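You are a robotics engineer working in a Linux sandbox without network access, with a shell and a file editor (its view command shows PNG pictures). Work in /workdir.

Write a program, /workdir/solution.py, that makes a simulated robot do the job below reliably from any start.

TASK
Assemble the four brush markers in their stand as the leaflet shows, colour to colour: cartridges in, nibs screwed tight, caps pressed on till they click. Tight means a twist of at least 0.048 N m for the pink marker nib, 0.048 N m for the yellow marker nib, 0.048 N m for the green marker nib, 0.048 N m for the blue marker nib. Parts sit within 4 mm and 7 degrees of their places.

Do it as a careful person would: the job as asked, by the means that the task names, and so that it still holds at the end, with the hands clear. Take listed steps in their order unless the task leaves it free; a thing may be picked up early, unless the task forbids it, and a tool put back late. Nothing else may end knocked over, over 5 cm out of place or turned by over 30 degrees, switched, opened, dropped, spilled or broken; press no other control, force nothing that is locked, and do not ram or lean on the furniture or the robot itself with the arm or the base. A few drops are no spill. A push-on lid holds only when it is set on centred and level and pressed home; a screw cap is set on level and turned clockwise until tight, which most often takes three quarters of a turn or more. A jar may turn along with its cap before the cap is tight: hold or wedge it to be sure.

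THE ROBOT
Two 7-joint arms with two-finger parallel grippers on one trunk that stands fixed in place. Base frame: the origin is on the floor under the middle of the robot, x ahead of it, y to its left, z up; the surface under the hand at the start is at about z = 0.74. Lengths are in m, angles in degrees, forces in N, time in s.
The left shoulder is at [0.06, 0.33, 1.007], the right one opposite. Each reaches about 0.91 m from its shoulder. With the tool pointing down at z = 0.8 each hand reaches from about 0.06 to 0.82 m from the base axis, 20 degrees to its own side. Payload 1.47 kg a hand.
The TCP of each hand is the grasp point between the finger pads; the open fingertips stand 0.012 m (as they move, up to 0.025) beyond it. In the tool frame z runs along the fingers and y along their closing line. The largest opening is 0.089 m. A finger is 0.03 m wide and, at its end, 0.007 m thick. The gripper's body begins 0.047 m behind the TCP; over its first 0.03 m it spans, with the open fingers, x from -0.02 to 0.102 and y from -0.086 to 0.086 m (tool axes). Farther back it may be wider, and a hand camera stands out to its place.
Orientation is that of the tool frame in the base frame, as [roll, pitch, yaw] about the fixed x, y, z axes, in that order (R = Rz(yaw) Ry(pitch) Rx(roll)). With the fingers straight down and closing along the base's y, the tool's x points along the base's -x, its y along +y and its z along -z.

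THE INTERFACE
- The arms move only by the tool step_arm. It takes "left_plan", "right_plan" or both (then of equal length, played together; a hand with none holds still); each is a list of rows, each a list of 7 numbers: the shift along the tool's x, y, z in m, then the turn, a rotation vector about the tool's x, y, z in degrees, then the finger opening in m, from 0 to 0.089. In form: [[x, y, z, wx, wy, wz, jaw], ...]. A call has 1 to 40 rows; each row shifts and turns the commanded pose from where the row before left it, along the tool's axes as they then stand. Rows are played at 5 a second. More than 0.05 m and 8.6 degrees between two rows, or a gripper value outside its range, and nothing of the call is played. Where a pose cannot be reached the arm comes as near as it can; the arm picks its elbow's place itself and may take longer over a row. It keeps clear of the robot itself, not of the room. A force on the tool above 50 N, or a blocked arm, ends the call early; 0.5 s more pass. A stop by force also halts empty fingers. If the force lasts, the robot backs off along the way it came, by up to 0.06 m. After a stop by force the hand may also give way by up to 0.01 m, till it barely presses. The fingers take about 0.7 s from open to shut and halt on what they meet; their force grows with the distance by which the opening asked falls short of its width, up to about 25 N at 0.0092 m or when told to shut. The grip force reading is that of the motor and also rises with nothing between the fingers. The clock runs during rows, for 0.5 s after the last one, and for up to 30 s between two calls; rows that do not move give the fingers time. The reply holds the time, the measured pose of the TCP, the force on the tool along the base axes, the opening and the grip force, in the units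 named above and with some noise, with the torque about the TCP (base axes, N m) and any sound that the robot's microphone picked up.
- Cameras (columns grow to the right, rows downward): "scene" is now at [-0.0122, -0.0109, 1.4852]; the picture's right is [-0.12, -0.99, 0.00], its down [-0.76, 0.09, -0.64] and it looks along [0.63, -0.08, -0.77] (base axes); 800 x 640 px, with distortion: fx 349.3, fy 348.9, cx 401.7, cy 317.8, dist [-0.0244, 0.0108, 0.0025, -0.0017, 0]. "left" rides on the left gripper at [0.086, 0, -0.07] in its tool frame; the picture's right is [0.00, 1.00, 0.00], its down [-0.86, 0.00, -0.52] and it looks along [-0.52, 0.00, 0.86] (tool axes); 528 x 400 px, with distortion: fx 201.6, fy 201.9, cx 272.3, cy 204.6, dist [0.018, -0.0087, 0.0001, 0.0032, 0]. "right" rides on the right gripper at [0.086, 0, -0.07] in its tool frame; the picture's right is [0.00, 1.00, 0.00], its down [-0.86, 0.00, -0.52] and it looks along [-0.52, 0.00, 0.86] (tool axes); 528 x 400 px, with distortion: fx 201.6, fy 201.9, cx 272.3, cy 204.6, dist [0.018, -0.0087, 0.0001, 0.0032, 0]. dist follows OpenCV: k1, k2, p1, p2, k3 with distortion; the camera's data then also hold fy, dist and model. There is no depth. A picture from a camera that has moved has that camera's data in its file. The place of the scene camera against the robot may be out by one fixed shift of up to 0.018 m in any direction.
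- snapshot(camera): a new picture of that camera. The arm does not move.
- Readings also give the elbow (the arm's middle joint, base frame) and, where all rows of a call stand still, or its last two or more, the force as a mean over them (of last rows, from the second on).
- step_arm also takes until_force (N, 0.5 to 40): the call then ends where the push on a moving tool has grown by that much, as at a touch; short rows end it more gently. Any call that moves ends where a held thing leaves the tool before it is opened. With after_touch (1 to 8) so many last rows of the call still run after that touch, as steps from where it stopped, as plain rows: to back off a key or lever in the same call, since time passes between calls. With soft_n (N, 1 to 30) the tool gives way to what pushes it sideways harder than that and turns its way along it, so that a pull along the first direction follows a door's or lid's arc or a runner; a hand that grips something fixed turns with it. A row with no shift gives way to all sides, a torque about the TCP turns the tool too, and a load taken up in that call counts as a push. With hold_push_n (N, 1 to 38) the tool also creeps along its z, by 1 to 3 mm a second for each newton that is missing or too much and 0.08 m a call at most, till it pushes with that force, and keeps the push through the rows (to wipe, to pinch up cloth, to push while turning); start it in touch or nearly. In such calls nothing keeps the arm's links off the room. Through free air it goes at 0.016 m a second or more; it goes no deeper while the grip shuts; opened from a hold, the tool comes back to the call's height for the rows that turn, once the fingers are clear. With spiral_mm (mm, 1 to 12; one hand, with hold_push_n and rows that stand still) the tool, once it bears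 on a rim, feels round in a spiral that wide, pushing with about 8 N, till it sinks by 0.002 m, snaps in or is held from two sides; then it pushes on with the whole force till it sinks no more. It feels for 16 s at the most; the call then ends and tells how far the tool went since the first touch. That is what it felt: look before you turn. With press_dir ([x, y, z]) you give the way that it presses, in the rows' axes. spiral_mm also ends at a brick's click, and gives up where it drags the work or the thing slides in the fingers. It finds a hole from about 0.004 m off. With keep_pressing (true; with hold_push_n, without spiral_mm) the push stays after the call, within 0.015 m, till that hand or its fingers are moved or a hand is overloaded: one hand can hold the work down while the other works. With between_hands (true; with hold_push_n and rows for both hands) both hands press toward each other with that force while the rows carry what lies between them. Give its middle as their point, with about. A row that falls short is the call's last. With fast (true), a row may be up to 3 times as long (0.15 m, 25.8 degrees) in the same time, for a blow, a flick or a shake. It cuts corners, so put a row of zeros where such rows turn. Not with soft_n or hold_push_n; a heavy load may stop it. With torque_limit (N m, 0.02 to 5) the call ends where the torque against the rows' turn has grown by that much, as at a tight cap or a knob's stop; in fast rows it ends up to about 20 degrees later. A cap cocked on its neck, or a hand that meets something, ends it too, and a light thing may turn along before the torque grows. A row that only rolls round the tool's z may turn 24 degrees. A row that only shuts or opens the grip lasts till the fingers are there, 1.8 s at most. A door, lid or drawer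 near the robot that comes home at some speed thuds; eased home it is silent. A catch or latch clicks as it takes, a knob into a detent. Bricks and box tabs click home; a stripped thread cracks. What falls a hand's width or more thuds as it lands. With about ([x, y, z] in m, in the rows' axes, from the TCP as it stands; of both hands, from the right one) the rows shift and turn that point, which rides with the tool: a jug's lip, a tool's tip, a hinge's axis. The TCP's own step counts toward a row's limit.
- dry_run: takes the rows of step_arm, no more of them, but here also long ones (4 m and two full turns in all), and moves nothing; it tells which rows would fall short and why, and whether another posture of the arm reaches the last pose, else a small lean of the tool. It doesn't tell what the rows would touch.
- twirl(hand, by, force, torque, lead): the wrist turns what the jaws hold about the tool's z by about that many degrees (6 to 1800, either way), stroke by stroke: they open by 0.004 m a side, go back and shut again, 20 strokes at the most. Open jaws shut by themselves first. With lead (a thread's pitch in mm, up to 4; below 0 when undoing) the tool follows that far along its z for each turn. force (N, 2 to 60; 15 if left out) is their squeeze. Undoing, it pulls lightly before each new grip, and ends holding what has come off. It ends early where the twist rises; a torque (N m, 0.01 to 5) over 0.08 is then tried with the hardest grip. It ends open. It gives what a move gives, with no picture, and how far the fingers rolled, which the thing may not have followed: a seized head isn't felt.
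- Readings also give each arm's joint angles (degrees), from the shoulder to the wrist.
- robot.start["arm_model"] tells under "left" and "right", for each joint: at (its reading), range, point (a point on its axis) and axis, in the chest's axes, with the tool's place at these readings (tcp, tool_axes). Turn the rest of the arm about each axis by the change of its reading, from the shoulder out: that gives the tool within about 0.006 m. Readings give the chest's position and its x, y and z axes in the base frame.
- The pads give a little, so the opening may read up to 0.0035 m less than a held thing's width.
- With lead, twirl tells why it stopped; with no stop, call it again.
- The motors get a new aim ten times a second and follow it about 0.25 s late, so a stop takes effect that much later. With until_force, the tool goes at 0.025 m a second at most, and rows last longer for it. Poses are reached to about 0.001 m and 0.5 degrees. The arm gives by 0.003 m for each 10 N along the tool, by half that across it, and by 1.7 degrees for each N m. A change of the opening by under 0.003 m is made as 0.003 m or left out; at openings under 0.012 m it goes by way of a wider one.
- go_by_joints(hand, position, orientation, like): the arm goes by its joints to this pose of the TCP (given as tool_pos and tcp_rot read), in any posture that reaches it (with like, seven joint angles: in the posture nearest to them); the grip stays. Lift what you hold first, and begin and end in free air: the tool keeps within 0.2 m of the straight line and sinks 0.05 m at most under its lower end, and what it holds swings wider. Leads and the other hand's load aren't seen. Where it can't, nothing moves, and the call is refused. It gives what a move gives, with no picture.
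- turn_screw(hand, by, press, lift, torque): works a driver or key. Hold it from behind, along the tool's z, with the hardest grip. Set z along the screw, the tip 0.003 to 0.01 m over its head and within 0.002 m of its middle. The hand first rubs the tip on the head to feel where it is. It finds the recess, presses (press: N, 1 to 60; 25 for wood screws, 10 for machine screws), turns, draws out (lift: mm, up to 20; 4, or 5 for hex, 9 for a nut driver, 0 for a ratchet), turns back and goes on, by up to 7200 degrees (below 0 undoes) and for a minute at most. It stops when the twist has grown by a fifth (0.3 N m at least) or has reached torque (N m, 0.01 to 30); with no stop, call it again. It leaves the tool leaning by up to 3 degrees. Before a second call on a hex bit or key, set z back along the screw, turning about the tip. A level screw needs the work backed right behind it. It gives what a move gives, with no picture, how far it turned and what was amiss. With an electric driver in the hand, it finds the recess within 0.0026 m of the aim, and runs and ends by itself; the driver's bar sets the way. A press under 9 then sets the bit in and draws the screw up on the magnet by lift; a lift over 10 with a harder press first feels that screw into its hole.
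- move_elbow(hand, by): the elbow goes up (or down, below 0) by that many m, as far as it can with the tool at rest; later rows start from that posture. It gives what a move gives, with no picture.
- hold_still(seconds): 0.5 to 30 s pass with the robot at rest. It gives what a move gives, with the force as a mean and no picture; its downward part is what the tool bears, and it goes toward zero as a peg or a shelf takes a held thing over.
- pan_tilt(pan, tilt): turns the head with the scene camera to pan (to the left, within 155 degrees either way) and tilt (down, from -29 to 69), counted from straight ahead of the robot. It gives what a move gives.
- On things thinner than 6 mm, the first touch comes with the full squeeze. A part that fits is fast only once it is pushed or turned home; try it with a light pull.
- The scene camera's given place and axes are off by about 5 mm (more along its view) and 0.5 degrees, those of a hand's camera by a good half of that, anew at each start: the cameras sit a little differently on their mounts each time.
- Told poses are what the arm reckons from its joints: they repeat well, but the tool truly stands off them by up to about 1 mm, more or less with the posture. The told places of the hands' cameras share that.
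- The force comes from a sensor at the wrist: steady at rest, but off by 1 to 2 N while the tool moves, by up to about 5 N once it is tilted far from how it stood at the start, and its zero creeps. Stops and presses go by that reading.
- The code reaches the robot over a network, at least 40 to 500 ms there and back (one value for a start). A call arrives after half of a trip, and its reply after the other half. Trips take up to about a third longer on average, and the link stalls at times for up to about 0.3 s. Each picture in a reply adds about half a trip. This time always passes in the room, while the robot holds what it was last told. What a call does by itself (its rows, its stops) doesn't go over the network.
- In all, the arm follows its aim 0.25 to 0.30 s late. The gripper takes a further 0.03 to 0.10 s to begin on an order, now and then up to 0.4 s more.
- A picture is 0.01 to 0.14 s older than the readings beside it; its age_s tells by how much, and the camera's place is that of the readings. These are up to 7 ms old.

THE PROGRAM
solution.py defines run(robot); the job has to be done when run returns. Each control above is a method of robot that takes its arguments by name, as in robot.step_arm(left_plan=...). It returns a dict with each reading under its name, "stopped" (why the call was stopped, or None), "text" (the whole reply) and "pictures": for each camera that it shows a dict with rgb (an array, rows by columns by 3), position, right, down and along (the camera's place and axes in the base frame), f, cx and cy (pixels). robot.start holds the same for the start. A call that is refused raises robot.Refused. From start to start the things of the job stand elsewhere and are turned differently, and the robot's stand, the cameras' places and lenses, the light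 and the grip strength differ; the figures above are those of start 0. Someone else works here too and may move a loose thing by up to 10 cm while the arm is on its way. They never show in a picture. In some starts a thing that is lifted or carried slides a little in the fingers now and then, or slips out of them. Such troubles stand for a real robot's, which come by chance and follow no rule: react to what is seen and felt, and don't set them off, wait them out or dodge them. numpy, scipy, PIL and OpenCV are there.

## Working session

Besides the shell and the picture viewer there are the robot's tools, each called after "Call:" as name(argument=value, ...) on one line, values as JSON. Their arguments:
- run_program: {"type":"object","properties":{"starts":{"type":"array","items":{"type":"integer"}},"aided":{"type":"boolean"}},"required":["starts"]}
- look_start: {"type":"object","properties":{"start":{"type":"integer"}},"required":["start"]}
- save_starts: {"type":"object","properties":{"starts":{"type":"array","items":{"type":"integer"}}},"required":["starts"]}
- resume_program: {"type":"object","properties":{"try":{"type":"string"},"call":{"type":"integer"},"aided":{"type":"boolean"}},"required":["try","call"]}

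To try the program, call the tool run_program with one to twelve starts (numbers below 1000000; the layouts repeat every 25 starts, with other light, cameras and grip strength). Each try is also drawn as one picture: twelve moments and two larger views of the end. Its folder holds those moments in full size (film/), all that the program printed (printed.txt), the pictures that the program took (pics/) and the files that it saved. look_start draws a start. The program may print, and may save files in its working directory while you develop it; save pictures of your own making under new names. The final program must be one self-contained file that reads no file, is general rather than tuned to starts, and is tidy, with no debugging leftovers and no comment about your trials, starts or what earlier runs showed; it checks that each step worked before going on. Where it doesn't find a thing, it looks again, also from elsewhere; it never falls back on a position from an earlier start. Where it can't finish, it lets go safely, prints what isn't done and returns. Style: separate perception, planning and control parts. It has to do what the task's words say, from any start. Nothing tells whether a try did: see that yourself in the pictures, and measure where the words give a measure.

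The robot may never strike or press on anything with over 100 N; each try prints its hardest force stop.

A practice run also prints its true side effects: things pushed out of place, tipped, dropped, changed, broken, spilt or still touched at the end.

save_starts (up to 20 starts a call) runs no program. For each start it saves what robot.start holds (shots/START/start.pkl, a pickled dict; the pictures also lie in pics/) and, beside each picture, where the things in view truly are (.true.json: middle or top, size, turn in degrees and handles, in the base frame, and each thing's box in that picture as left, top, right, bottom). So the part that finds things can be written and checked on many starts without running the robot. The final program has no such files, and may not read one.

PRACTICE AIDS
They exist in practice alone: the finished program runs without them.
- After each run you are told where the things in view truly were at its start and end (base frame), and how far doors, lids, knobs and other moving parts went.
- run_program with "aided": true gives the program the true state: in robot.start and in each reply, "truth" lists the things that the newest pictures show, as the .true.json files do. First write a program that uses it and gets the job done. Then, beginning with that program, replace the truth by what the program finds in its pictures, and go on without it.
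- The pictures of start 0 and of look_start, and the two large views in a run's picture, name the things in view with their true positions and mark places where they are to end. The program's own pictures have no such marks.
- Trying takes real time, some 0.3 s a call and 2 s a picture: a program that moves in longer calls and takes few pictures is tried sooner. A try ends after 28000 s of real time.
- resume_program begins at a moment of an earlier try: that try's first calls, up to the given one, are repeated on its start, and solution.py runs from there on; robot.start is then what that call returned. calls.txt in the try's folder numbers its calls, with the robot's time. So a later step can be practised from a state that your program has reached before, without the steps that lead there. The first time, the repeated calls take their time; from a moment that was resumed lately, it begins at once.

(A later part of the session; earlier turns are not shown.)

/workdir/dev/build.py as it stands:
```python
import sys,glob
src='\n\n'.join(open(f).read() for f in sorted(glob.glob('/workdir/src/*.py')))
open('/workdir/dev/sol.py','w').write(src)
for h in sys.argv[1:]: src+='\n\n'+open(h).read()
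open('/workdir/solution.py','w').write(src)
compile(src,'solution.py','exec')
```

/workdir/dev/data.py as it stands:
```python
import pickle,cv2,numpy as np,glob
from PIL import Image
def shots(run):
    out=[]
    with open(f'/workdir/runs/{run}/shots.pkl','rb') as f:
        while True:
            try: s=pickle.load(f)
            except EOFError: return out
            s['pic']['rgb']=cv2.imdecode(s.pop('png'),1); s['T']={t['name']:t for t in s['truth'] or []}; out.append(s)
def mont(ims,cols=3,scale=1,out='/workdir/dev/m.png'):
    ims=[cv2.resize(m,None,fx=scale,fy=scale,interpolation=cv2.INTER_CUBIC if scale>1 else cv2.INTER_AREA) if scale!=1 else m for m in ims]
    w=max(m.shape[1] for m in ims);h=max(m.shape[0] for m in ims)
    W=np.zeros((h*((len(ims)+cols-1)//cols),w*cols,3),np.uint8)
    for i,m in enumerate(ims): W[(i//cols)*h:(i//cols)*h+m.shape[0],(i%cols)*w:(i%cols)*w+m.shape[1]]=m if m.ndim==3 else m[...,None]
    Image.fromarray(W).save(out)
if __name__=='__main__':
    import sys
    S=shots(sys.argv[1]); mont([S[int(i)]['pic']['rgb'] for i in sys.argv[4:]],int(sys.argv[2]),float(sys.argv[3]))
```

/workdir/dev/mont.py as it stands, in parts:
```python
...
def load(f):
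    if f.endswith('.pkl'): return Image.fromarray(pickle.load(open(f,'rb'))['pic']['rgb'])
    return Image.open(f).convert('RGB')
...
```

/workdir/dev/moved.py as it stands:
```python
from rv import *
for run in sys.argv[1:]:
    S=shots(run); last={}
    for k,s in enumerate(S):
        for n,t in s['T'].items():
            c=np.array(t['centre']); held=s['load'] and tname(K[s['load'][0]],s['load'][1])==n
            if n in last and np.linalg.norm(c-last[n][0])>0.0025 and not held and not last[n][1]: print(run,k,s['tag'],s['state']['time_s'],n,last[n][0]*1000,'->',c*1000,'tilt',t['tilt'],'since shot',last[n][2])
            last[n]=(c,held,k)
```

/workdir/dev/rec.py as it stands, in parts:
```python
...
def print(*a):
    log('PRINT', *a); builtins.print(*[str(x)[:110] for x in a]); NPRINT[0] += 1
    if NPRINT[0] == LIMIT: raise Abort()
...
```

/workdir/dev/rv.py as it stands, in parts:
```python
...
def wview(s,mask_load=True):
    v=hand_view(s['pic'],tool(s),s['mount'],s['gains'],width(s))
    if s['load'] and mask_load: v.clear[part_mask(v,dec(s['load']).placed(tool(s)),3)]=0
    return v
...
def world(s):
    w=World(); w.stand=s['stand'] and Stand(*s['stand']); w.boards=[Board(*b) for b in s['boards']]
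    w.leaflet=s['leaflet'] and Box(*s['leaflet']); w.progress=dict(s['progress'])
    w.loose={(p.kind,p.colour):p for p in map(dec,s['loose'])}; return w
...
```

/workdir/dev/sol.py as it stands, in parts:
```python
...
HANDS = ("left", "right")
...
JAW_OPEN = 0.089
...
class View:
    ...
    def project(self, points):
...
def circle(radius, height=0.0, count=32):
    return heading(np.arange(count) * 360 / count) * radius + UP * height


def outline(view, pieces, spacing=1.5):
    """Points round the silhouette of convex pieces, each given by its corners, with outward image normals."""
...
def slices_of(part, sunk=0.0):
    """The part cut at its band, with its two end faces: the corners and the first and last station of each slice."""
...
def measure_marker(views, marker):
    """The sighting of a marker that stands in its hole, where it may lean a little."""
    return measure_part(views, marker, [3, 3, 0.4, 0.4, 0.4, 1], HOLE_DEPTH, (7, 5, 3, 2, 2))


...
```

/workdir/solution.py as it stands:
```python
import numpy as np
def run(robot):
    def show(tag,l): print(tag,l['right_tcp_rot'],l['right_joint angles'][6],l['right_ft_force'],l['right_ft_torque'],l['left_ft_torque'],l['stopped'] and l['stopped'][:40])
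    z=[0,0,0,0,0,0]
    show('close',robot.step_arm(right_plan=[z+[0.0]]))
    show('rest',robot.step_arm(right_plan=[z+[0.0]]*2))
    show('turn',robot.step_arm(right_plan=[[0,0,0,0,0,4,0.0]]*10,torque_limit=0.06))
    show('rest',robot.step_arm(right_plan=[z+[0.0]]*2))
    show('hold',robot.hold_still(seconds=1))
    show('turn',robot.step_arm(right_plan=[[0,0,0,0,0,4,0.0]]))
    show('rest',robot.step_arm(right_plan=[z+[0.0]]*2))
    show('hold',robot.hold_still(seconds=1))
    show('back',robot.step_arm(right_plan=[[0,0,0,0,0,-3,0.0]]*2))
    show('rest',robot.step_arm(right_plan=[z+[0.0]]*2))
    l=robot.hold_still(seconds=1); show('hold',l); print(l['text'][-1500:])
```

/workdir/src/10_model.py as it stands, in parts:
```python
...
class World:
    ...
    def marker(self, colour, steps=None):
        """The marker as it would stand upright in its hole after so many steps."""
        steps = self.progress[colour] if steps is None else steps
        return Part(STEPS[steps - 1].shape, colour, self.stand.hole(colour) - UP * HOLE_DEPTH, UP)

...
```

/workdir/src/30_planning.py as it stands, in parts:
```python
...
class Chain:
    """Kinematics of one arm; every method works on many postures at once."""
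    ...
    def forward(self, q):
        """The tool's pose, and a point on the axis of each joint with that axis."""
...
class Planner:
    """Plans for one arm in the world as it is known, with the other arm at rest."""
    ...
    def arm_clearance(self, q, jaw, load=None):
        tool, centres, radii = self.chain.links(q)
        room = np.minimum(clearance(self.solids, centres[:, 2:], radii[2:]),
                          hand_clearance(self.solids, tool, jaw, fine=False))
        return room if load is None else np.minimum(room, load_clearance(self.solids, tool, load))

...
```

```bash
cd /workdir && python3 dev/build.py dev/rec.py && python3 - <<'E'
import sys; sys.path.insert(0,'dev')
from rv import *
import pickle
for run in ('017_start14','017_start22'):
    S=shots(run); st=pickle.load(open(f'runs/{run}/start.pkl','rb'))
    for k in (62,63):
        print(run,k,[(t['name'],t['centre'],t.get('yaw')) for t in S[k]['truth'] if 'stand' in t['name'] or 'barrel' in t['name']])
S=shots('017_start14'); st=pickle.load(open(f'runs/017_start14/start.pkl','rb'))
w=world(S[63]); ch=Chain(st,'left')
a=np.array([33,22,-3,95,12,59,-66.]); b=np.array([41,31,-6,125,127,-61,-28.])
P=Planner(ch,a,w,[])
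q=a+np.linspace(0,1,21)[:,None]*(b-a)
for qq,c,t in zip(q,P.arm_clearance(q,JAW_OPEN),ch.forward(q)[0]): print(qq.round(),(t[:3,3]*1000).round(),t[:3,2].round(2),round(c*1000))
E
grep -n -B6 -A1 'shot 63' runs/017_start22/log.txt | cut -c1-170
```

```text
017_start14 62 [('marker stand', [0.554, 0.031, 0.759], -94.0), ('pink marker barrel', [0.568, 0.126, 0.793], -125.0), ('yellow marker barrel', [0.564, 0.062, 0.793], -114.0), ('green marker barrel', [0.56, -0.002, 0.793], -115.0), ('blue marker barrel', [0.556, -0.065, 0.793], -122.0)]
017_start14 63 [('marker stand', [0.539, 0.1, 0.759], -74.0), ('pink marker barrel', [0.52, 0.194, 0.793], -108.0), ('yellow marker barrel', [0.538, 0.133, 0.793], -96.0), ('green marker barrel', [0.555, 0.071, 0.793], -95.0), ('blue marker barrel', [0.573, 0.009, 0.793], -108.0)]
017_start22 62 [('marker stand', [0.549, 0.035, 0.759], -90.0), ('pink marker barrel', [0.557, 0.131, 0.793], -125.0), ('yellow marker barrel', [0.557, 0.067, 0.793], -115.0), ('green marker barrel', [0.557, 0.003, 0.793], -115.0), ('blue marker barrel', [0.557, -0.06, 0.793], -125.0)]
017_start22 63 [('marker stand', [0.543, 0.152, 0.759], -43.0), ('pink marker barrel', [0.479, 0.224, 0.793], -77.0), ('yellow marker barrel', [0.525, 0.18, 0.793], -77.0), ('green marker barrel', [0.572, 0.136, 0.793], -69.0), ('blue marker barrel', [0.618, 0.092, 0.793], -77.0)]
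[ 33.  22.  -3.  95.  12.  59. -66.] [556.   2. 935.] [-0.01 -0.18 -0.98] 40
[ 33.  22.  -3.  96.  18.  53. -64.] [564. -18. 932.] [ 0.02 -0.27 -0.96] 40
[ 34.  23.  -3.  98.  24.  47. -62.] [574. -33. 930.] [ 0.07 -0.36 -0.93] 40
[ 34.  23.  -3. 100.  29.  41. -60.] [586. -44. 929.] [ 0.12 -0.42 -0.9 ] 40
[ 35.  24.  -4. 101.  35.  35. -58.] [598. -48. 928.] [ 0.19 -0.47 -0.86] 40
[ 35.  24.  -4. 102.  41.  29. -56.] [612. -47. 926.] [ 0.26 -0.5  -0.83] 40
[ 35.  25.  -4. 104.  47.  23. -55.] [624. -40. 923.] [ 0.33 -0.51 -0.79] 40
[ 36.  25.  -4. 106.  52.  17. -53.] [636. -28. 919.] [ 0.41 -0.5  -0.76] 40
[ 36.  26.  -4. 107.  58.  11. -51.] [646. -11. 912.] [ 0.48 -0.47 -0.74] 40
[ 37.  26.  -4. 108.  64.   5. -49.] [653.  11. 905.] [ 0.55 -0.41 -0.73] 40
[ 37.  26.  -4. 110.  70.  -1. -47.] [656.  38. 896.] [ 0.6  -0.34 -0.72] 40
[ 37.  27.  -5. 112.  75.  -7. -45.] [655.  68. 886.] [ 0.65 -0.25 -0.72] 40
[ 38.  27.  -5. 113.  81. -13. -43.] [648. 100. 875.] [ 0.68 -0.15 -0.72] 40
[ 38.  28.  -5. 114.  87. -19. -41.] [637. 134. 865.] [ 0.69 -0.04 -0.72] 38
[ 39.  28.  -5. 116.  93. -25. -39.] [619. 168. 856.] [ 0.68  0.09 -0.73] 33
[ 39.  29.  -5. 118.  98. -31. -38.] [596. 202. 848.] [ 0.65  0.21 -0.73] 30
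[ 39.  29.  -5. 119. 104. -37. -36.] [568. 235. 842.] [ 0.6   0.34 -0.73] 34
[ 40.  30.  -6. 120. 110. -43. -34.] [535. 265. 839.] [ 0.52  0.46 -0.72] 40
[ 40.  30.  -6. 122. 116. -49. -32.] [499. 291. 840.] [ 0.43  0.57 -0.7 ] 40
[ 41.  31.  -6. 124. 121. -55. -30.] [459. 314. 844.] [ 0.32  0.67 -0.66] 40
[ 41.  31.  -6. 125. 127. -61. -28.] [418. 331. 851.] [ 0.2   0.76 -0.62] 40
409-  #313  473.7 st l n3 [557.7   5.9 934.7] q [ 33  22  -3  96  11  58 -66] F [-1.0, 0.5, -0.3] T [-0.09, -0.15, 0.03] w 0.0198   
410-> add_part  cartridge in blue
411-> look_for  cartridge blue [492.9 445.8 774.8] True 0
412-  #314  475.5 st l n1 [557.8   5.5 934.4] q [ 33  22  -3  96  11  58 -66] F [-0.7, 0.3, 0.0] T [-0.04, -0.1, 0.02] w 0.0889   
413-  #315  479.0 go l n0 [421.2 333.  854.9] q [ 40  30  -6 125 126 -61 -28] F [0.1, 0.2, 0.1] T [-0.03, 0.03, 0.03] w 0.0889 dq 0  
414-  #316  480.2 st l n2 [421.  333.4 855. ] q [ 40  31  -6 125 126 -61 -28] F [0.2, 0.4, 0.4] T [-0.08, 0.04, 0.02] w 0.0889   
415:   shot 63 left look_for
416-  #318  482.2 st l n3 [498.4 312.5 854.1] q [ 34  41  -4 103 127 -66 -38] F [-0.2, 0.3, 0.4] T [-0.07, -0.01, -0.03] w 0.0889   
```

```bash
cd /workdir && sed -n '312,320p' runs/017_start14/calls.txt; ls runs/018_start0/film; python3 - <<'E'
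import sys; sys.path.insert(0,'dev')
from rv import *
import pickle
st=pickle.load(open(f'runs/017_start14/start.pkl','rb')); ch=Chain(st,'left')
b=np.array([41,31,-6,125,127,-61,-28.]); t=ch.forward(b)[0][0]
print(t[:3,3].round(4).tolist(), Rotation.from_matrix(t[:3,:3]).as_euler('xyz',degrees=True).round(2).tolist())
E
```

```text
312 432.4 s step_arm
313 433.6 s step_arm
314 434.9 s step_arm
315 436.5 s step_arm
316 440.1 s go_by_joints
317 441.3 s step_arm
318 441.6 s snapshot
319 443.0 s step_arm
320 444.2 s step_arm
00_0s.png
01_16s.png
02_35s.png
03_46s.png
04_63s.png
05_82s.png
06_101s.png
07_122s.png
08_146s.png
09_162s.png
10_217s.png
11_293s.png
[0.4175, 0.3314, 0.8514] [-178.93, -51.75, 73.85]
```

```bash
cd /workdir && python3 - <<'E'
import sys; sys.path.insert(0,'dev')
from rv import *
import pickle
st=pickle.load(open(f'runs/017_start14/start.pkl','rb')); ch=Chain(st,'left')
a=np.array([33,22,-3,95,12,59,-66.]); b=np.array([41,31,-6,125,127,-61,-28.])
q=a+np.linspace(0,1,7)[1:,None]*(b-a)
L=[(t[:3,3].round(4).tolist(), Rotation.from_matrix(t[:3,:3]).as_euler('xyz',degrees=True).round(2).tolist(),qq.round(1).tolist()) for t,qq in zip(ch.forward(q)[0],q)]
open('solution.py','w').write(f'''
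L={L}
def run(robot):
    for p,o,q in L:
        r=robot.go_by_joints(hand='left',position=p,orientation=o,like=q)
        s=robot.snapshot(camera='scene')
        print(r['time_s'],r['left_tool_pos'],r['left_joint angles'],r['left_ft_force'],[(t['centre'],t['yaw']) for t in s['truth'] if 'stand' in t['name']])
''')
E
```

```text
(no output)
```

Call:
resume_program(try="017_start14", call=315, aided=true)

```text
start 14: the program ran to its end; ended at 447 s after 12 calls; force stops 0; side effects: none; picture: runs/019_start14/film.png
truly, at the start (base frame, m): marker stand middle [0.554, 0.031, 0.759], turned -94.0 degrees; pink marker barrel middle [0.608, 0.385, 0.785], turned -90.0 degrees; pink ink cartridge middle [0.493, 0.325, 0.775], turned -90.0 degrees; yellow marker barrel middle [0.608, 0.265, 0.785], turned -90.0 degrees; yellow ink cartridge middle [0.493, 0.385, 0.775], turned -90.0 degrees; green marker barrel middle [0.608, 0.445, 0.785], turned -90.0 degrees; green ink cartridge middle [0.493, 0.265, 0.775], turned -90.0 degrees; blue marker barrel middle [0.608, 0.325, 0.785], turned -90.0 degrees; blue ink cartridge middle [0.493, 0.445, 0.775], turned -90.0 degrees; pink marker nib middle [0.567, -0.295, 0.759], turned -143.0 degrees; pink marker cap middle [0.458, -0.344, 0.759], turned 126.0 degrees; yellow marker nib middle [0.575, -0.199, 0.759], turned -109.0 degrees; yellow marker cap middle [0.459, -0.284, 0.759], turned 140.0 degrees; green marker nib middle [0.681, -0.218, 0.759], turned -30.0 degrees; green marker cap middle [0.693, -0.318, 0.759], turned -36.0 degrees; blue marker nib middle [0.612, -0.276, 0.759], turned 72.0 degrees
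truly, at the end (base frame, m): marker stand middle [0.554, 0.031, 0.759], turned -94.0 degrees; pink marker barrel middle [0.568, 0.126, 0.793], turned -125.0 degrees; pink ink cartridge middle [0.568, 0.125, 0.819], turned -92.0 degrees; yellow marker barrel middle [0.564, 0.062, 0.793], turned -114.0 degrees; yellow ink cartridge middle [0.564, 0.062, 0.819], turned -125.0 degrees; green marker barrel middle [0.56, -0.002, 0.793], turned -115.0 degrees; green ink cartridge middle [0.56, -0.002, 0.819], turned -104.0 degrees; blue marker barrel middle [0.556, -0.065, 0.793], turned -122.0 degrees; blue ink cartridge middle [0.493, 0.445, 0.775], turned -90.0 degrees; pink marker nib middle [0.567, -0.295, 0.759], turned -143.0 degrees; pink marker cap middle [0.458, -0.344, 0.759], turned 126.0 degrees; yellow marker nib middle [0.575, -0.199, 0.759], turned -109.0 degrees; yellow marker cap middle [0.459, -0.284, 0.759], turned 140.0 degrees; green marker nib middle [0.681, -0.218, 0.759], turned -30.0 degrees; green marker cap middle [0.693, -0.318, 0.759], turned -36.0 degrees; blue marker nib middle [0.612, -0.276, 0.759], turned 72.0 degrees
437.9 [0.5892, -0.0462, 0.9283] [31.1, 23.6, 0.2, 99.7, 28.7, 39.1, -58.1] [0.3, 0.4, -0.5] [([0.554, 0.031, 0.759], -94.0)]
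439.6 [0.6328, -0.0328, 0.9203] [36.4, 25.0, -4.9, 104.9, 51.1, 19.4, -53.7] [0.4, 0.6, -1.0] [([0.554, 0.031, 0.759], -94.0)]
441.3 [0.6557, 0.0376, 0.8963] [34.3, 26.2, -1.4, 110.4, 67.5, -2.0, -46.0] [0.2, 1.4, -0.1] [([0.554, 0.031, 0.759], -94.0)]
443.1 [0.6314, 0.1447, 0.8626] [39.6, 27.7, -6.6, 115.4, 88.2, -20.0, -39.7] [0.9, 0.2, 0.2] [([0.554, 0.031, 0.759], -94.0)]
444.8 [0.547, 0.2541, 0.8399] [40.2, 29.5, -6.0, 119.9, 108.2, -40.8, -34.7] [1.0, 0.0, 1.0] [([0.554, 0.031, 0.759], -94.0)]
446.5 [0.4173, 0.331, 0.8516] [40.3, 30.6, -5.0, 125.5, 126.4, -61.0, -27.4] [1.0, -0.5, 2.5] [([0.554, 0.031, 0.759], -94.0)]
```

```bash
cd /workdir && cat > dev/goes.py <<'E'
import re,sys,numpy as np
def goes(run):
    last={}; t0=None; out=[]
    for l in open(f'/workdir/runs/{run}/log.txt'):
        m=re.match(r'\s+#(\d+)\s+([\d.]+) (\w\w) (\w) n\S+ \[(.*?)\] q \[(.*?)\]',l)
        if not m:
            if 'shot' in l: t0=None
            continue
        n,t,c,h=int(m[1]),float(m[2]),m[3],m[4]; p=np.array(m[5].split(),float); q=np.array(m[6].split(),float)
        if c=='go' and h in last and t0 is not None: out.append((n,h,t-t0,last[h][0],q,last[h][1],p))
        last[h]=(q,p); t0=t
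    return out
if __name__=='__main__':
    G=goes(sys.argv[1])
    for n,h,dt,a,b,p0,p1 in sorted(G,key=lambda g:np.abs(g[4]-g[3]).max()): print(n,h,'%.1f'%dt,np.abs(b-a).max(),(b-a).astype(int),int(np.linalg.norm(p1-p0)))
E
python3 dev/goes.py 017_start14 | awk 'NR%2==0 || $4>100'
```

```text
42 l 1.4 17.0 [  5  17  10 -11   6  -5  -8] 154
347 l 1.5 23.0 [-23 -15 -23   4 -11   8  10] 294
474 r 1.5 27.0 [ -8  11  -3  11  -8 -27  -2] 141
472 r 1.7 35.0 [-12 -18   8   0  18   1 -35] 130
12 l 2.0 44.0 [ 32  43  26  -6  12 -44  -1] 476
102 l 1.9 45.0 [-31  18  -6  -4  34   9 -45] 258
512 r 1.9 47.0 [  4 -32 -20  11  47   9 -41] 300
504 r 2.0 52.0 [ 17  -7  -4  31 -51  -6  52] 157
429 r 2.0 53.0 [ 33  38  27   5 -19 -53  38] 427
382 r 3.1 64.0 [ 60  49 -39   9   3 -64  12] 363
233 l 2.2 67.0 [ 21  40  -5 -19  17 -56  67] 127
532 r 2.9 74.0 [-53  21  45 -32  74 -21 -34] 142
473 r 2.5 80.0 [-77 -16  34  14  57 -22 -80] 300
523 r 2.7 81.0 [ 28  48  35  -6 -18   5  81] 316
186 l 2.6 85.0 [ 48  35 -24 -12 -15 -61  85] 100
232 l 2.8 94.0 [ -3 -24  13  36  94 -57 -22] 111
25 l 2.9 96.0 [ -3   2 -36 -15 -96  87   3] 123
151 l 2.8 98.0 [ -4   0 -33 -11 -98  84  12] 117
282 l 3.1 108.0 [ -28   18   -3  -10 -108   71   34] 116
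185 l 3.0 109.0 [-13 -20  26  36 109 -60 -62] 80
375 l 3.1 113.0 [  43   13   -4   41   92 -113  -10] 204
538 r 3.3 117.0 [ -33  -79  -57   47   10   13 -117] 701
199 l 3.4 118.0 [ -30  -42  -22   24 -118  114  -50] 148
240 l 3.4 118.0 [ -31  -45  -20   28 -118  114  -41] 143
323 l 3.5 118.0 [ -31  -45  -20   30 -118  110  -18] 160
436 r 3.3 119.0 [ 35  18 -32 -32   4  29 119] 91
316 l 3.6 120.0 [   8    9   -3   30  115 -120   38] 368
413 r 4.1 156.0 [ -2  12  -7 -18 156 -80 -67] 169
```

```bash
cd /workdir && python3 - <<'E'
import sys; sys.path.insert(0,'dev')
from rv import *
import pickle
st=pickle.load(open(f'runs/017_start14/start.pkl','rb')); ch=Chain(st,'left')
a=np.array([33,22,-3,95,12,59,-66.]); b=np.array([41,31,-6,125,127,-61,-28.])
q=a+np.linspace(0,1,2)[1:,None]*(b-a)
L=[(t[:3,3].round(4).tolist(), Rotation.from_matrix(t[:3,:3]).as_euler('xyz',degrees=True).round(2).tolist(),qq.round(1).tolist()) for t,qq in zip(ch.forward(q)[0],q)]
open('solution.py','w').write(f'''
L={L}
def run(robot):
    for p,o,q in L:
        r=robot.go_by_joints(hand='left',position=p,orientation=o,like=q)
        s=robot.snapshot(camera='scene')
        print(r['time_s'],r['left_tool_pos'],r['left_joint angles'],r['left_ft_force'],[(t['centre'],t['yaw']) for t in s['truth'] if 'stand' in t['name']])
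        print([l for l in r['text'].split('\\n') if not l.startswith(('left_','right_','chest','head','truth'))])
''')
E
python3 dev/moved.py 016_start3 016_start5 016_start7 016_start9 017_start13 017_start14 017_start16 017_start18 017_start19 017_start22 2>&1 | cut -c1-220 | head -60
```

```text
016_start5 39 look_for 258.9 pink ink cartridge [443. 225. 775.] -> [380. 207. 775.] tilt 0 since shot 38
016_start5 39 look_for 258.9 yellow ink cartridge [443. 285. 775.] -> [382. 267. 775.] tilt 0 since shot 38
016_start5 39 look_for 258.9 green ink cartridge [443. 165. 775.] -> [379. 147. 775.] tilt 0 since shot 38
016_start5 39 look_for 258.9 blue ink cartridge [443. 345. 775.] -> [384. 327. 775.] tilt 0 since shot 38
016_start7 1 calibrate 11.9 yellow marker cap [ 655. -553.  759.] -> [ 657. -551.  759.] tilt 90 since shot 0
016_start7 104 pick 609.5 green marker nib [ 590. -489.  759.] -> [ 587. -478.  759.] tilt 90 since shot 103
016_start7 111 pick 653.9 yellow marker nib [ 652. -367.  759.] -> [ 574. -369.  758.] tilt 106 since shot 110
016_start7 111 pick 653.9 blue marker nib [ 532. -359.  759.] -> [ 523. -363.  758.] tilt 96 since shot 110
016_start9 58 look_for 360.9 marker stand [518.  45. 759.] -> [541.  43. 759.] tilt 0 since shot 57
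016_start9 58 look_for 360.9 pink marker barrel [526. 141. 793.] -> [567. 136. 793.] tilt 0 since shot 57
016_start9 58 look_for 360.9 pink ink cartridge [526. 141. 819.] -> [567. 136. 819.] tilt 0 since shot 57
016_start9 58 look_for 360.9 yellow marker barrel [526.  77. 793.] -> [555.  73. 793.] tilt 0 since shot 57
016_start9 58 look_for 360.9 green marker barrel [526.  13. 793.] -> [543.  10. 793.] tilt 0 since shot 57
016_start9 58 look_for 360.9 blue marker barrel [526. -51. 793.] -> [532. -53. 793.] tilt 0 since shot 57
017_start13 81 survey 545.5 pink marker barrel [555. 124. 793.] -> [ 287. -504.  995.] tilt 72 since shot 80
017_start13 81 survey 545.5 pink ink cartridge [555. 124. 819.] -> [ 310. -513. 1003.] tilt 72 since shot 80
017_start13 84 take_aim 566.5 pink marker barrel [ 287. -505.  995.] -> [486. 181. 834.] tilt 5 since shot 83
017_start13 85 take_aim 569.3 pink marker barrel [486. 181. 834.] -> [469.  93. 833.] tilt 5 since shot 84
017_start13 86 survey 585.9 pink marker barrel [469.  93. 833.] -> [369. 234. 750.] tilt 90 since shot 85
017_start13 95 pick 635.2 pink marker nib [419. 186. 750.] -> [419. 186. 820.] tilt 90 since shot 94
017_start13 96 take_aim 642.0 pink marker nib [419. 186. 820.] -> [610. 182. 980.] tilt 2 since shot 95
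017_start13 97 take_aim 644.8 pink marker nib [610. 182. 980.] -> [522. 197. 981.] tilt 2 since shot 96
017_start13 98 survey 650.9 pink marker nib [522. 197. 981.] -> [ 387.  541. 1035.] tilt 66 since shot 97
017_start13 101 take_aim 672.1 pink marker nib [ 387.  541. 1035.] -> [611. 182. 981.] tilt 2 since shot 100
017_start13 102 take_aim 675.9 pink marker nib [611. 182. 981.] -> [523. 197. 981.] tilt 2 since shot 101
017_start14 63 look_for 441.3 marker stand [554.  31. 759.] -> [539. 100. 759.] tilt 0 since shot 62
017_start14 63 look_for 441.3 pink marker barrel [568. 126. 793.] -> [520. 194. 793.] tilt 0 since shot 62
017_start14 63 look_for 441.3 pink ink cartridge [568. 125. 819.] -> [521. 194. 819.] tilt 0 since shot 62
017_start14 63 look_for 441.3 yellow marker barrel [564.  62. 793.] -> [538. 133. 793.] tilt 0 since shot 62
017_start14 63 look_for 441.3 yellow ink cartridge [564.  62. 819.] -> [538. 133. 819.] tilt 0 since shot 62
017_start14 63 look_for 441.3 green marker barrel [560.  -2. 793.] -> [555.  71. 793.] tilt 0 since shot 62
017_start14 63 look_for 441.3 blue marker barrel [556. -65. 793.] -> [573.   9. 793.] tilt 0 since shot 62
017_start14 63 look_for 441.3 blue ink cartridge [493. 445. 775.] -> [491. 462. 775.] tilt 0 since shot 62
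017_start16 99 pick 805.8 blue marker nib [ 541. -523.  759.] -> [ 554. -495.  759.] tilt 90 since shot 98
017_start18 83 survey 495.5 pink marker barrel [594. 120. 793.] -> [ 289. -504.  995.] tilt 72 since shot 82
017_start18 83 survey 495.5 pink ink cartridge [594. 120. 819.] -> [ 311. -513. 1003.] tilt 72 since shot 82
017_start18 86 take_aim 515.7 pink marker barrel [ 288. -505.  995.] -> [536. 188. 833.] tilt 2 since shot 85
017_start18 87 take_aim 518.1 pink marker barrel [536. 188. 833.] -> [504. 103. 834.] tilt 2 since shot 86
017_start18 88 survey 534.0 pink marker barrel [504. 103. 834.] -> [438. 225. 750.] tilt 90 since shot 87
017_start18 97 pick 590.2 pink marker nib [490. 179. 750.] -> [489. 178. 820.] tilt 90 since shot 96
017_start18 98 look_for 605.4 pink marker nib [489. 178. 820.] -> [496. -70. 750.] tilt 90 since shot 97
017_start18 102 pick 628.2 pink marker nib [496. -70. 750.] -> [495. -70. 819.] tilt 90 since shot 101
017_start18 103 take_aim 635.7 pink marker nib [495. -70. 819.] -> [504. 120. 982.] tilt 3 since shot 102
017_start18 104 take_aim 638.2 pink marker nib [504. 120. 982.] -> [549.  43. 981.] tilt 3 since shot 103
017_start18 105 survey 644.5 pink marker nib [549.  43. 981.] -> [ 386.  541. 1032.] tilt 69 since shot 104
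017_start18 108 take_aim 662.6 pink marker nib [ 386.  541. 1032.] -> [505. 121. 981.] tilt 3 since shot 107
017_start18 109 take_aim 665.1 pink marker nib [505. 121. 981.] -> [550.  43. 982.] tilt 3 since shot 108
017_start19 81 survey 547.6 pink marker barrel [540. 118. 793.] -> [ 288. -505.  996.] tilt 72 since shot 80
017_start19 81 survey 547.6 pink ink cartridge [540. 118. 819.] -> [ 311. -513. 1003.] tilt 72 since shot 80
017_start19 84 take_aim 568.9 pink marker barrel [ 288. -505.  996.] -> [478. 187. 833.] tilt 7 since shot 83
017_start19 85 take_aim 571.7 pink marker barrel [478. 187. 833.] -> [448. 102. 834.] tilt 7 since shot 84
017_start19 86 survey 588.0 pink marker barrel [448. 102. 834.] -> [381. 218. 750.] tilt 90 since shot 85
017_start19 95 pick 636.8 pink marker nib [427. 168. 750.] -> [427. 168. 820.] tilt 90 since shot 94
017_start19 96 take_aim 643.2 pink marker nib [427. 168. 820.] -> [603. 165. 980.] tilt 2 since shot 95
017_start19 97 take_aim 646.6 pink marker nib [603. 165. 980.] -> [520. 195. 982.] tilt 2 since shot 96
017_start19 98 survey 651.5 pink marker nib [520. 195. 982.] -> [ 366.  533. 1023.] tilt 66 since shot 97
017_start19 101 take_aim 672.4 pink marker nib [ 366.  533. 1023.] -> [595. 176. 981.] tilt 2 since shot 100
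017_start19 102 take_aim 675.0 pink marker nib [595. 176. 981.] -> [507. 191. 982.] tilt 2 since shot 101
017_start22 63 look_for 480.2 marker stand [549.  35. 759.] -> [543. 152. 759.] tilt 0 since shot 62
017_start22 63 look_for 480.2 pink marker barrel [557. 131. 793.] -> [479. 224. 793.] tilt 0 since shot 62
```

Call:
resume_program(try="017_start14", call=315, aided=true)

```text
start 14: the program ran to its end; ended at 440 s after 2 calls; force stops 0; side effects: none; picture: runs/020_start14/film.png
truly, at the start (base frame, m): marker stand middle [0.554, 0.031, 0.759], turned -94.0 degrees; pink marker barrel middle [0.608, 0.385, 0.785], turned -90.0 degrees; pink ink cartridge middle [0.493, 0.325, 0.775], turned -90.0 degrees; yellow marker barrel middle [0.608, 0.265, 0.785], turned -90.0 degrees; yellow ink cartridge middle [0.493, 0.385, 0.775], turned -90.0 degrees; green marker barrel middle [0.608, 0.445, 0.785], turned -90.0 degrees; green ink cartridge middle [0.493, 0.265, 0.775], turned -90.0 degrees; blue marker barrel middle [0.608, 0.325, 0.785], turned -90.0 degrees; blue ink cartridge middle [0.493, 0.445, 0.775], turned -90.0 degrees; pink marker nib middle [0.567, -0.295, 0.759], turned -143.0 degrees; pink marker cap middle [0.458, -0.344, 0.759], turned 126.0 degrees; yellow marker nib middle [0.575, -0.199, 0.759], turned -109.0 degrees; yellow marker cap middle [0.459, -0.284, 0.759], turned 140.0 degrees; green marker nib middle [0.681, -0.218, 0.759], turned -30.0 degrees; green marker cap middle [0.693, -0.318, 0.759], turned -36.0 degrees; blue marker nib middle [0.612, -0.276, 0.759], turned 72.0 degrees
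truly, at the end (base frame, m): marker stand middle [0.545, 0.097, 0.759], turned -64.0 degrees; pink marker barrel middle [0.511, 0.187, 0.793], turned -98.0 degrees; pink ink cartridge middle [0.51, 0.187, 0.819], turned -42.0 degrees; yellow marker barrel middle [0.538, 0.129, 0.793], turned -76.0 degrees; yellow ink cartridge middle [0.538, 0.129, 0.819], turned -88.0 degrees; green marker barrel middle [0.566, 0.071, 0.793], turned -76.0 degrees; green ink cartridge middle [0.566, 0.071, 0.819], turned -62.0 degrees; blue marker barrel middle [0.594, 0.013, 0.793], turned -98.0 degrees; pink marker nib middle [0.567, -0.295, 0.759], turned -143.0 degrees; pink marker cap middle [0.458, -0.344, 0.759], turned 126.0 degrees; yellow marker nib middle [0.575, -0.199, 0.759], turned -109.0 degrees; yellow marker cap middle [0.459, -0.284, 0.759], turned 140.0 degrees; green marker nib middle [0.681, -0.218, 0.759], turned -30.0 degrees; green marker cap middle [0.693, -0.318, 0.759], turned -36.0 degrees; blue marker nib middle [0.612, -0.276, 0.759], turned 72.0 degrees; blue marker cap middle [0.568, -0.345, 0.759], turned -153.0 degrees
439.8 [0.4172, 0.3316, 0.8513] [40.6, 30.7, -5.4, 125.4, 126.6, -61.0, -27.6] [0.9, -0.3, 2.5] [([0.545, 0.097, 0.759], -64.0)]
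['time_s: 439.8']
```

```bash
cd /workdir && cat > dev/goes2.py <<'E'
import sys; sys.path.insert(0,'/workdir/dev')
from rv import *
from goes import goes
import pickle
for run in sys.argv[1:]:
    st=pickle.load(open(f'runs/{run}/start.pkl','rb')); ch={h[0]:Chain(st,h) for h in HANDS}
    L=open(f'runs/{run}/log.txt').read().split('\n')
    print(run)
    for n,h,dt,a,b,p0,p1 in goes(run):
        s=np.linspace(0,1,21)[:,None]; P=ch[h].forward(a+s*(b-a))[0][:,:3,3]
        dev=np.linalg.norm(P-(P[0]+s*(P[-1]-P[0])),axis=1).max(); line=P[-1]-P[0]
        al=np.clip((P-P[0])@line/(line@line),0,1); d2=np.linalg.norm(P-P[0]-al[:,None]*line,axis=1).max()
        i=[k for k,l in enumerate(L) if l.startswith(f'  #{n} ')][0]; sh=[l for l in L[i:i+6] if 'shot' in l]
        if dev>0.13: print(n,h,'dt-%.2f'%(dt-np.abs(b-a).max()/50),(b-a).astype(int),'dev %.3f seg %.3f sink %.3f'%(dev,d2,min(P[0,2],P[-1,2])-P[:,2].min()),sh[:1])
E
python3 dev/goes2.py 016_start5 016_start9 017_start14 | cut -c1-150
```

```text
016_start5
103 l dt-0.96 [ -31  -41   -6   52 -122  -64   47] dev 0.160 seg 0.154 sink 0.000 ['   shot 21 left look_for']
111 l dt-0.82 [ 21 -32  25  11 114 103   4] dev 0.181 seg 0.166 sink 0.000 ['   shot 23 left pick']
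187 l dt-0.96 [-43 -87 -33  69 -18  12 -35] dev 0.213 seg 0.199 sink 0.000 ['   shot 37 right inspect']
188 r dt-1.60 [ 38  78  46 -13 -37 -10 125] dev 0.163 seg 0.145 sink 0.000 ['   shot 37 right inspect']
196 l dt-1.32 [  69   72   31   -7  154 -134  -28] dev 0.327 seg 0.299 sink 0.000 ['   shot 39 left look_for']
262 r dt-1.22 [ -90  -26   14    3 -144  123   47] dev 0.270 seg 0.261 sink 0.000 ['   shot 55 scene survey']
387 r dt-0.98 [-108   12   46    3 -141  141  121] dev 0.304 seg 0.284 sink 0.000 ['   shot 82 scene survey']
397 l dt-1.04 [ -36   69   19  -16 -123 -133   29] dev 0.254 seg 0.229 sink 0.003 ['   shot 85 left look_for']
424 r dt-0.86 [ -78  -26    3    3 -147  122   51] dev 0.271 seg 0.261 sink 0.000 []
016_start9
103 l dt-0.82 [ -30  -38  -16   39 -104  -72   18] dev 0.153 seg 0.136 sink 0.000 ['   shot 21 left look_for']
111 l dt-0.98 [ -2 -26  48  10 105 106  12] dev 0.183 seg 0.164 sink 0.000 ['   shot 23 left pick']
254 r dt-1.04 [ -71  -26   26    7 -148  110  104] dev 0.241 seg 0.231 sink 0.000 ['   shot 53 scene survey']
301 l dt-1.24 [ -17  -45  -36   19 -128  120  -79] dev 0.233 seg 0.233 sink 0.000 ['   shot 67 left pick']
335 l dt-0.78 [ -94   72    7  -39  -45 -116   26] dev 0.138 seg 0.130 sink 0.000 ['   shot 73 left look_for']
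361 r dt-2.22 [  29  -38  -30   16  149  112 -124] dev 0.246 seg 0.233 sink 0.000 []
017_start14
25 l dt-0.98 [ -3   2 -36 -15 -96  87   3] dev 0.141 seg 0.137 sink 0.000 ['   shot 7 left pick']
67 l dt-0.90 [  2   2 -39 -14 -95  85  16] dev 0.135 seg 0.127 sink 0.000 ['   shot 15 left pick']
144 l dt-0.94 [ -9 -25   7  54  95 -98  39] dev 0.174 seg 0.091 sink 0.000 ['   shot 29 left look_for']
151 l dt-0.84 [ -4   0 -33 -11 -98  84  12] dev 0.138 seg 0.135 sink 0.000 ['   shot 31 left pick']
199 l dt-1.04 [ -30  -42  -22   24 -118  114  -50] dev 0.209 seg 0.209 sink 0.000 ['   shot 41 left pick']
240 l dt-1.04 [ -31  -45  -20   28 -118  114  -41] dev 0.211 seg 0.211 sink 0.000 ['   shot 49 left pick']
282 l dt-0.94 [ -28   18   -3  -10 -108   71   34] dev 0.130 seg 0.106 sink 0.000 ['   shot 57 left pick']
316 l dt-1.20 [   8    9   -3   30  115 -120   38] dev 0.213 seg 0.134 sink 0.012 ['   shot 63 left look_for']
323 l dt-1.14 [ -31  -45  -20   30 -118  110  -18] dev 0.208 seg 0.208 sink 0.000 ['   shot 65 left pick']
375 l dt-0.84 [  43   13   -4   41   92 -113  -10] dev 0.181 seg 0.166 sink 0.037 ['   shot 76 left inspect']
413 r dt-0.98 [ -2  12  -7 -18 156 -80 -67] dev 0.184 seg 0.184 sink 0.000 ['   shot 83 right look_for']
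538 r dt-0.96 [ -33  -79  -57   47   10   13 -117] dev 0.180 seg 0.168 sink 0.000 ['   shot 110 scene survey']
```

```bash
cd /workdir && n=$(grep -n 'shot 58' runs/016_start9/log.txt | head -1 | cut -d: -f1); sed -n "$((n-14)),$((n+1))p" runs/016_start9/log.txt | cut -c1-170; python3 - <<'E'
import sys; sys.path.insert(0,'dev')
from rv import *
import pickle
st=pickle.load(open(f'runs/017_start14/start.pkl','rb')); ch=Chain(st,'left')
a=np.array([33,22,-3,95,12,59,-66.]); b=np.array([41,31,-6,125,127,-61,-28.])
q=a+np.linspace(0,1,3)[1:,None]*(b-a)
L=[(t[:3,3].round(4).tolist(), Rotation.from_matrix(t[:3,:3]).as_euler('xyz',degrees=True).round(2).tolist(),qq.round(1).tolist()) for t,qq in zip(ch.forward(q)[0],q)]
open('solution.py','w').write(f'''
L={L}
def run(robot):
    for p,o,q in L:
        r=robot.go_by_joints(hand='left',position=p,orientation=o,like=q)
        s=robot.snapshot(camera='scene')
        print(r['time_s'],r['left_tool_pos'],r['left_joint angles'],r['left_ft_force'],[(t['centre'],t['yaw']) for t in s['truth'] if 'stand' in t['name']])
''')
E
```

```text
> add_part  cartridge in green
> look_for  cartridge green [430.3 268.2 795. ] 
  #263  346.8 go l n0 [369.1  75.5 883.6] q [ 39 -15  -4 153  31  29  30] F [-0.2, -0.5, -0.8] T [0.03, -0.03, 0.02] w 0.0885 dq 1  
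  #264  349.6 go l n0 [318.3 195.6 854.7] q [ 70  25  -1 136 130 -63 -18] F [-1.0, -1.7, -0.1] T [0.19, -0.1, 0.06] w 0.0885 dq 3  
  #265  350.7 st l n2 [318.7 195.4 854.6] q [ 70  26  -1 136 130 -63 -18] F [-0.8, -1.7, -0.5] T [0.22, -0.11, 0.07] w 0.0885   
   shot 56 left look_for
  #267  352.2 st l n3 [380.9 145.5 854.4] q [ 64  34  -1 118 129 -66 -28] F [-1.1, -1.3, -0.1] T [0.13, -0.1, 0.0] w 0.0885   
  #268  353.3 st l n2 [380.4 145.7 854.7] q [ 64  34  -2 118 129 -66 -28] F [-1.0, -1.2, 0.1] T [0.11, -0.07, 0.01] w 0.0885   
   shot 57 left look_for
= note_parts [] 0.5s
> look_for  cartridge green [ 564.  -307.9  761.5] 
  #270  357.8 go l n0 [ 329.8  520.  1029.2] q [-16 -39 -17 142  -9  67  -6] F [-0.2, -0.5, -0.1] T [0.08, -0.04, 0.02] w 0.0885 dq 1  
  #271  359.8 go r n0 [ 488.1 -270.9  844.1] q [-44  -6  54 152   8  14   1] F [0.0, -0.1, -0.1] T [0.01, -0.03, 0.02] w 0.0888 dq 3  
  #272  360.9 st r n2 [ 488.3 -271.2  844. ] q [-44  -6  54 152   8  13   1] F [0.1, 0.1, 0.1] T [-0.01, -0.01, 0.01] w 0.0888   
   shot 58 right look_for
  #274  362.4 st r n3 [ 492.2 -351.3  843.9] q [-43  -4  42 151  19  14 -21] F [0.2, 0.1, 0.1] T [-0.01, 0.01, 0.02] w 0.0888   
```

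Call:
resume_program(try="017_start14", call=315, aided=true)

```text
start 14: the program ran to its end; ended at 442 s after 4 calls; force stops 0; side effects: none; picture: runs/021_start14/film.png
truly, at the start (base frame, m): marker stand middle [0.554, 0.031, 0.759], turned -94.0 degrees; pink marker barrel middle [0.608, 0.385, 0.785], turned -90.0 degrees; pink ink cartridge middle [0.493, 0.325, 0.775], turned -90.0 degrees; yellow marker barrel middle [0.608, 0.265, 0.785], turned -90.0 degrees; yellow ink cartridge middle [0.493, 0.385, 0.775], turned -90.0 degrees; green marker barrel middle [0.608, 0.445, 0.785], turned -90.0 degrees; green ink cartridge middle [0.493, 0.265, 0.775], turned -90.0 degrees; blue marker barrel middle [0.608, 0.325, 0.785], turned -90.0 degrees; blue ink cartridge middle [0.493, 0.445, 0.775], turned -90.0 degrees; pink marker nib middle [0.567, -0.295, 0.759], turned -143.0 degrees; pink marker cap middle [0.458, -0.344, 0.759], turned 126.0 degrees; yellow marker nib middle [0.575, -0.199, 0.759], turned -109.0 degrees; yellow marker cap middle [0.459, -0.284, 0.759], turned 140.0 degrees; green marker nib middle [0.681, -0.218, 0.759], turned -30.0 degrees; green marker cap middle [0.693, -0.318, 0.759], turned -36.0 degrees; blue marker nib middle [0.612, -0.276, 0.759], turned 72.0 degrees
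truly, at the end (base frame, m): marker stand middle [0.554, 0.031, 0.759], turned -94.0 degrees; pink marker barrel middle [0.568, 0.126, 0.793], turned -125.0 degrees; pink ink cartridge middle [0.568, 0.125, 0.819], turned -92.0 degrees; yellow marker barrel middle [0.564, 0.062, 0.793], turned -114.0 degrees; yellow ink cartridge middle [0.564, 0.062, 0.819], turned -125.0 degrees; green marker barrel middle [0.56, -0.002, 0.793], turned -115.0 degrees; green ink cartridge middle [0.56, -0.002, 0.819], turned -104.0 degrees; blue marker barrel middle [0.556, -0.065, 0.793], turned -122.0 degrees; pink marker nib middle [0.567, -0.295, 0.759], turned -143.0 degrees; pink marker cap middle [0.458, -0.344, 0.759], turned 126.0 degrees; yellow marker nib middle [0.575, -0.199, 0.759], turned -109.0 degrees; yellow marker cap middle [0.459, -0.284, 0.759], turned 140.0 degrees; green marker nib middle [0.681, -0.218, 0.759], turned -30.0 degrees; green marker cap middle [0.693, -0.318, 0.759], turned -36.0 degrees; blue marker nib middle [0.612, -0.276, 0.759], turned 72.0 degrees; blue marker cap middle [0.568, -0.345, 0.759], turned -153.0 degrees
438.8 [0.6556, 0.0379, 0.8955] [35.7, 26.3, -3.0, 110.5, 67.5, -1.6, -45.3] [0.8, 0.5, -0.8] [([0.554, 0.031, 0.759], -94.0)]
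441.3 [0.4169, 0.3315, 0.8513] [40.3, 30.6, -4.8, 125.7, 126.1, -61.2, -27.1] [0.4, -0.4, 2.9] [([0.554, 0.031, 0.759], -94.0)]
```

```bash
cd /workdir
grep -v '^  #' runs/017_start14/log.txt | awk '/shot 76/{p=1} p' | cut -c1-260 | head -90
```

```text
   shot 76 left inspect
   shot 77 left inspect
= measure_stand <stand [539.3   99.68 778.01] -74.3 [0.539, 0.1, 0.759]> 0.0s
= steps_seen 2 0.1s
= steps_seen 2 0.1s
= steps_seen 2 0.1s
= steps_seen 2 0.1s
> add_part  nib set on pink
> look_for  nib pink [ 570.6 -286.4  761.5]  0
   shot 78 right look_for
   shot 79 right look_for
= note_parts [<pink nib [ 567.2 -294.7  758.8] tilt 89.8 az -143 err [ 0.2  0.3 -0.2]>, <yellow nib [ 574.8 -199.3  758.7] tilt 90.9 az -103 err [-0.2 -0.3 -0.3]>, <blue nib [ 612.  -276.2  759.1] tilt 89.3 az 67 err [-0.  -0.2  0.1]>, <blue cap [ 567.1 -344.7
= fetching None 0.4s
= fetching None 0.4s
> make_handy  <pink nib [ 567.2 -294.7  758.8] tilt 89.8 az -143 err [ 0.2  0.3 -0.2]>
= clearing None 0.4s
= clearing None 0.4s
= clearing None 0.4s
= clearing None 0.4s
= clearing <reach cost 0.7 tilt 2 xaz 28 jaw 34 q [  2  23  -4 120   1  38 -31] th 90 contact 26 foot [-12.   0.  19.]> 0.5s
> pick  right <blue cap [ 567.1 -344.7  758.9] tilt 91.7 az 28 >
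   shot 80 right pick
= measure_again <blue cap [ 566.5 -345.3  758.9] tilt 91.6 az 30 > 0.0s
   shot 81 right pick
   shot 82 right pick
> lay_down  right
> look_for  nib pink [ 567.2 -294.7  758.8] False 0
   shot 83 right look_for
   shot 84 right look_for
= note_parts [<pink nib [ 566.4 -293.2  758.7] tilt 90.6 az -142 err [ 0.4 -0.2 -0.3]>, <yellow nib [ 573.  -199.4  758.9] tilt 89.6 az -103 err [ 0.  -0.4 -0.1]>, <blue nib [ 611.3 -276.   758.8] tilt 90.0 az 67 err [ 0.3 -0.  -0.2]>] 2.9s
= fetching None 0.4s
= fetching None 0.4s
> make_handy  <pink nib [ 566.4 -293.2  758.7] tilt 90.6 az -142 err [ 0.4 -0.2 -0.3]>
= clearing None 0.5s
= clearing None 0.5s
= clearing None 0.5s
= clearing None 0.5s
PRINT Setback at 'nib set on', pink: there is no way to take the pink nib.
> withdraw 
> survey 
   shot 85 scene survey
> inspect 
   shot 86 left inspect
   shot 87 left inspect
= measure_stand <stand [539.08  99.63 778.01] -74.3 [0.539, 0.1, 0.759]> 0.0s
= steps_seen 2 0.1s
= steps_seen 2 0.1s
= steps_seen 2 0.1s
= steps_seen 2 0.1s
> add_part  nib set on yellow
> look_for  nib yellow [ 567.7 -186.   761.5]  0
   shot 88 right look_for
   shot 89 right look_for
= note_parts [<yellow nib [ 573.  -198.7  758.7] tilt 90.2 az -103 err [ 0.   0.3 -0.3]>, <blue nib [ 611.2 -276.1  759.2] tilt 89.2 az 67 err [ 0.2 -0.1  0.2]>] 2.2s
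= fetching <reach cost 2.3 tilt 8 xaz -103 jaw 34 q [ 13  26   1 117  12  34 107] th 82 contact 26 foot [-12.   0.  21.]> 0.4s
> pick  right <yellow nib [ 573.  -198.7  758.7] tilt 90.2 az -103 err [ 0.   0.3 -0.3]>
   shot 90 right pick
= measure_again <yellow nib [ 572.6 -198.1  758.7] tilt 90.2 az -103 err [-0.4  0.9 -0.3]> 0.0s
   shot 91 right pick
= load err(tool) [-0.7  0.2  0.4] tilt 90 true 90
   shot 92 right pick
= load err(tool) [-0.8  0.5  0.1] tilt 90 true 90
> take_aim  right nib set on
   shot 93 right take_aim
   shot 94 right take_aim
= load err(tool) [-0.4  0.4  0.4] tilt 0 true 1
= measure_aim [537.  133.  837.9] 0.0s
   shot 95 right take_aim
= load err(tool) [-1.1  0.7  0.8] tilt 0 true 0
> add_part  nib set on green
> look_for  nib green [ 687.5 -318.2  761.5]  0
   shot 96 right look_for
   shot 97 right look_for
= note_parts [<green nib [ 680.5 -219.6  758.9] tilt 89.6 az -27 err [ 0.5 -0.6 -0.1]>, <green cap [ 692.6 -320.   759. ] tilt 89.9 az 146 err [ 0.6  0.  -0. ]>, <blue nib [ 611.7 -275.3  759.1] tilt 89.4 az 66 err [0.7 0.7 0.1]>] 1.8s
   shot 98 right look_for
   shot 99 right look_for
= note_parts [<green cap [ 692.3 -320.4  759.4] tilt 88.6 az 146 err [ 0.3 -0.4  0.4]>, <green nib [ 680.2 -219.4  758.8] tilt 90.0 az -27 err [ 0.2 -0.4 -0.2]>, <blue nib [ 610.7 -275.7  758.9] tilt 89.6 az 66 err [-0.3  0.3 -0.1]>] 1.8s
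= fetching <reach cost 2.2 tilt 8 xaz -27 jaw 34 q [-11  50  29  80 -19  62  47] th 82 contact 26 foot [-12.   0.  21.]> 0.3s
> pick  right <green nib [ 680.2 -219.4  758.8] tilt 90.0 az -27 err [ 0.2 -0.4 -0.2]>
   shot 100 right pick
= measure_again <green nib [ 679.7 -219.3  758.8] tilt 90.0 az -27 err [-0.3 -0.3 -0.2]> 0.0s
   shot 101 right pick
= load err(tool) [-0.1 -0.2  0.2] tilt 90 true 90
   shot 102 right pick
= load err(tool) [-0.7 -0.2  0.8] tilt 90 true 90
> take_aim  right nib set on
   shot 103 right take_aim
   shot 104 right take_aim
= load err(tool) [-0.  -0.2 -0.5] tilt 0 true 0
= measure_aim None 0.0s
```

```bash
cd /workdir && python3 - <<'E'
import sys; sys.path.insert(0,'dev')
from rv import *
S=shots('017_start14'); T=shots('017_start22')
print([(i,s['tag']) for i,s in enumerate(T) if i>95 and s['tag']=='take_aim'])
ims=[]
for s,c in ((S[83],'pink'),(S[103],'green'),(S[104],'green')):
    v=wview(s); im=np.clip(v.rgb,0,255).astype(np.uint8).copy(); w=world(s)
    if s['tag']=='take_aim':
        m=w.marker(c)
        for p in v.project(outline(v,[c for c,_,_ in slices_of(m)],3)[0]): cv2.circle(im,tuple(np.int32(p)),1,(255,255,255),-1)
        print(m.foot,[t['centre'] for t in s['truth'] if c+' marker barrel'==t['name']])
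    ims.append(im)
w=world(S[104]); sg=measure_marker([wview(S[103]),wview(S[104])],w.marker('green')); print(sg.quality,sg.seen,sg.part.foot,sg.part.tilt)
mont(ims,2,1.5)
E
```

```text
[(105, 'take_aim'), (106, 'take_aim'), (107, 'take_aim'), (113, 'take_aim'), (114, 'take_aim'), (118, 'take_aim'), (119, 'take_aim'), (120, 'take_aim'), (126, 'take_aim'), (127, 'take_aim'), (131, 'take_aim'), (132, 'take_aim')]
[0.56 0.07 0.75] [[0.555, 0.071, 0.793]]
[0.56 0.07 0.75] [[0.555, 0.071, 0.793]]
0.7079813547723015 0.2802786452077829 [0.55 0.07 0.75] 0.019116107071886802
```

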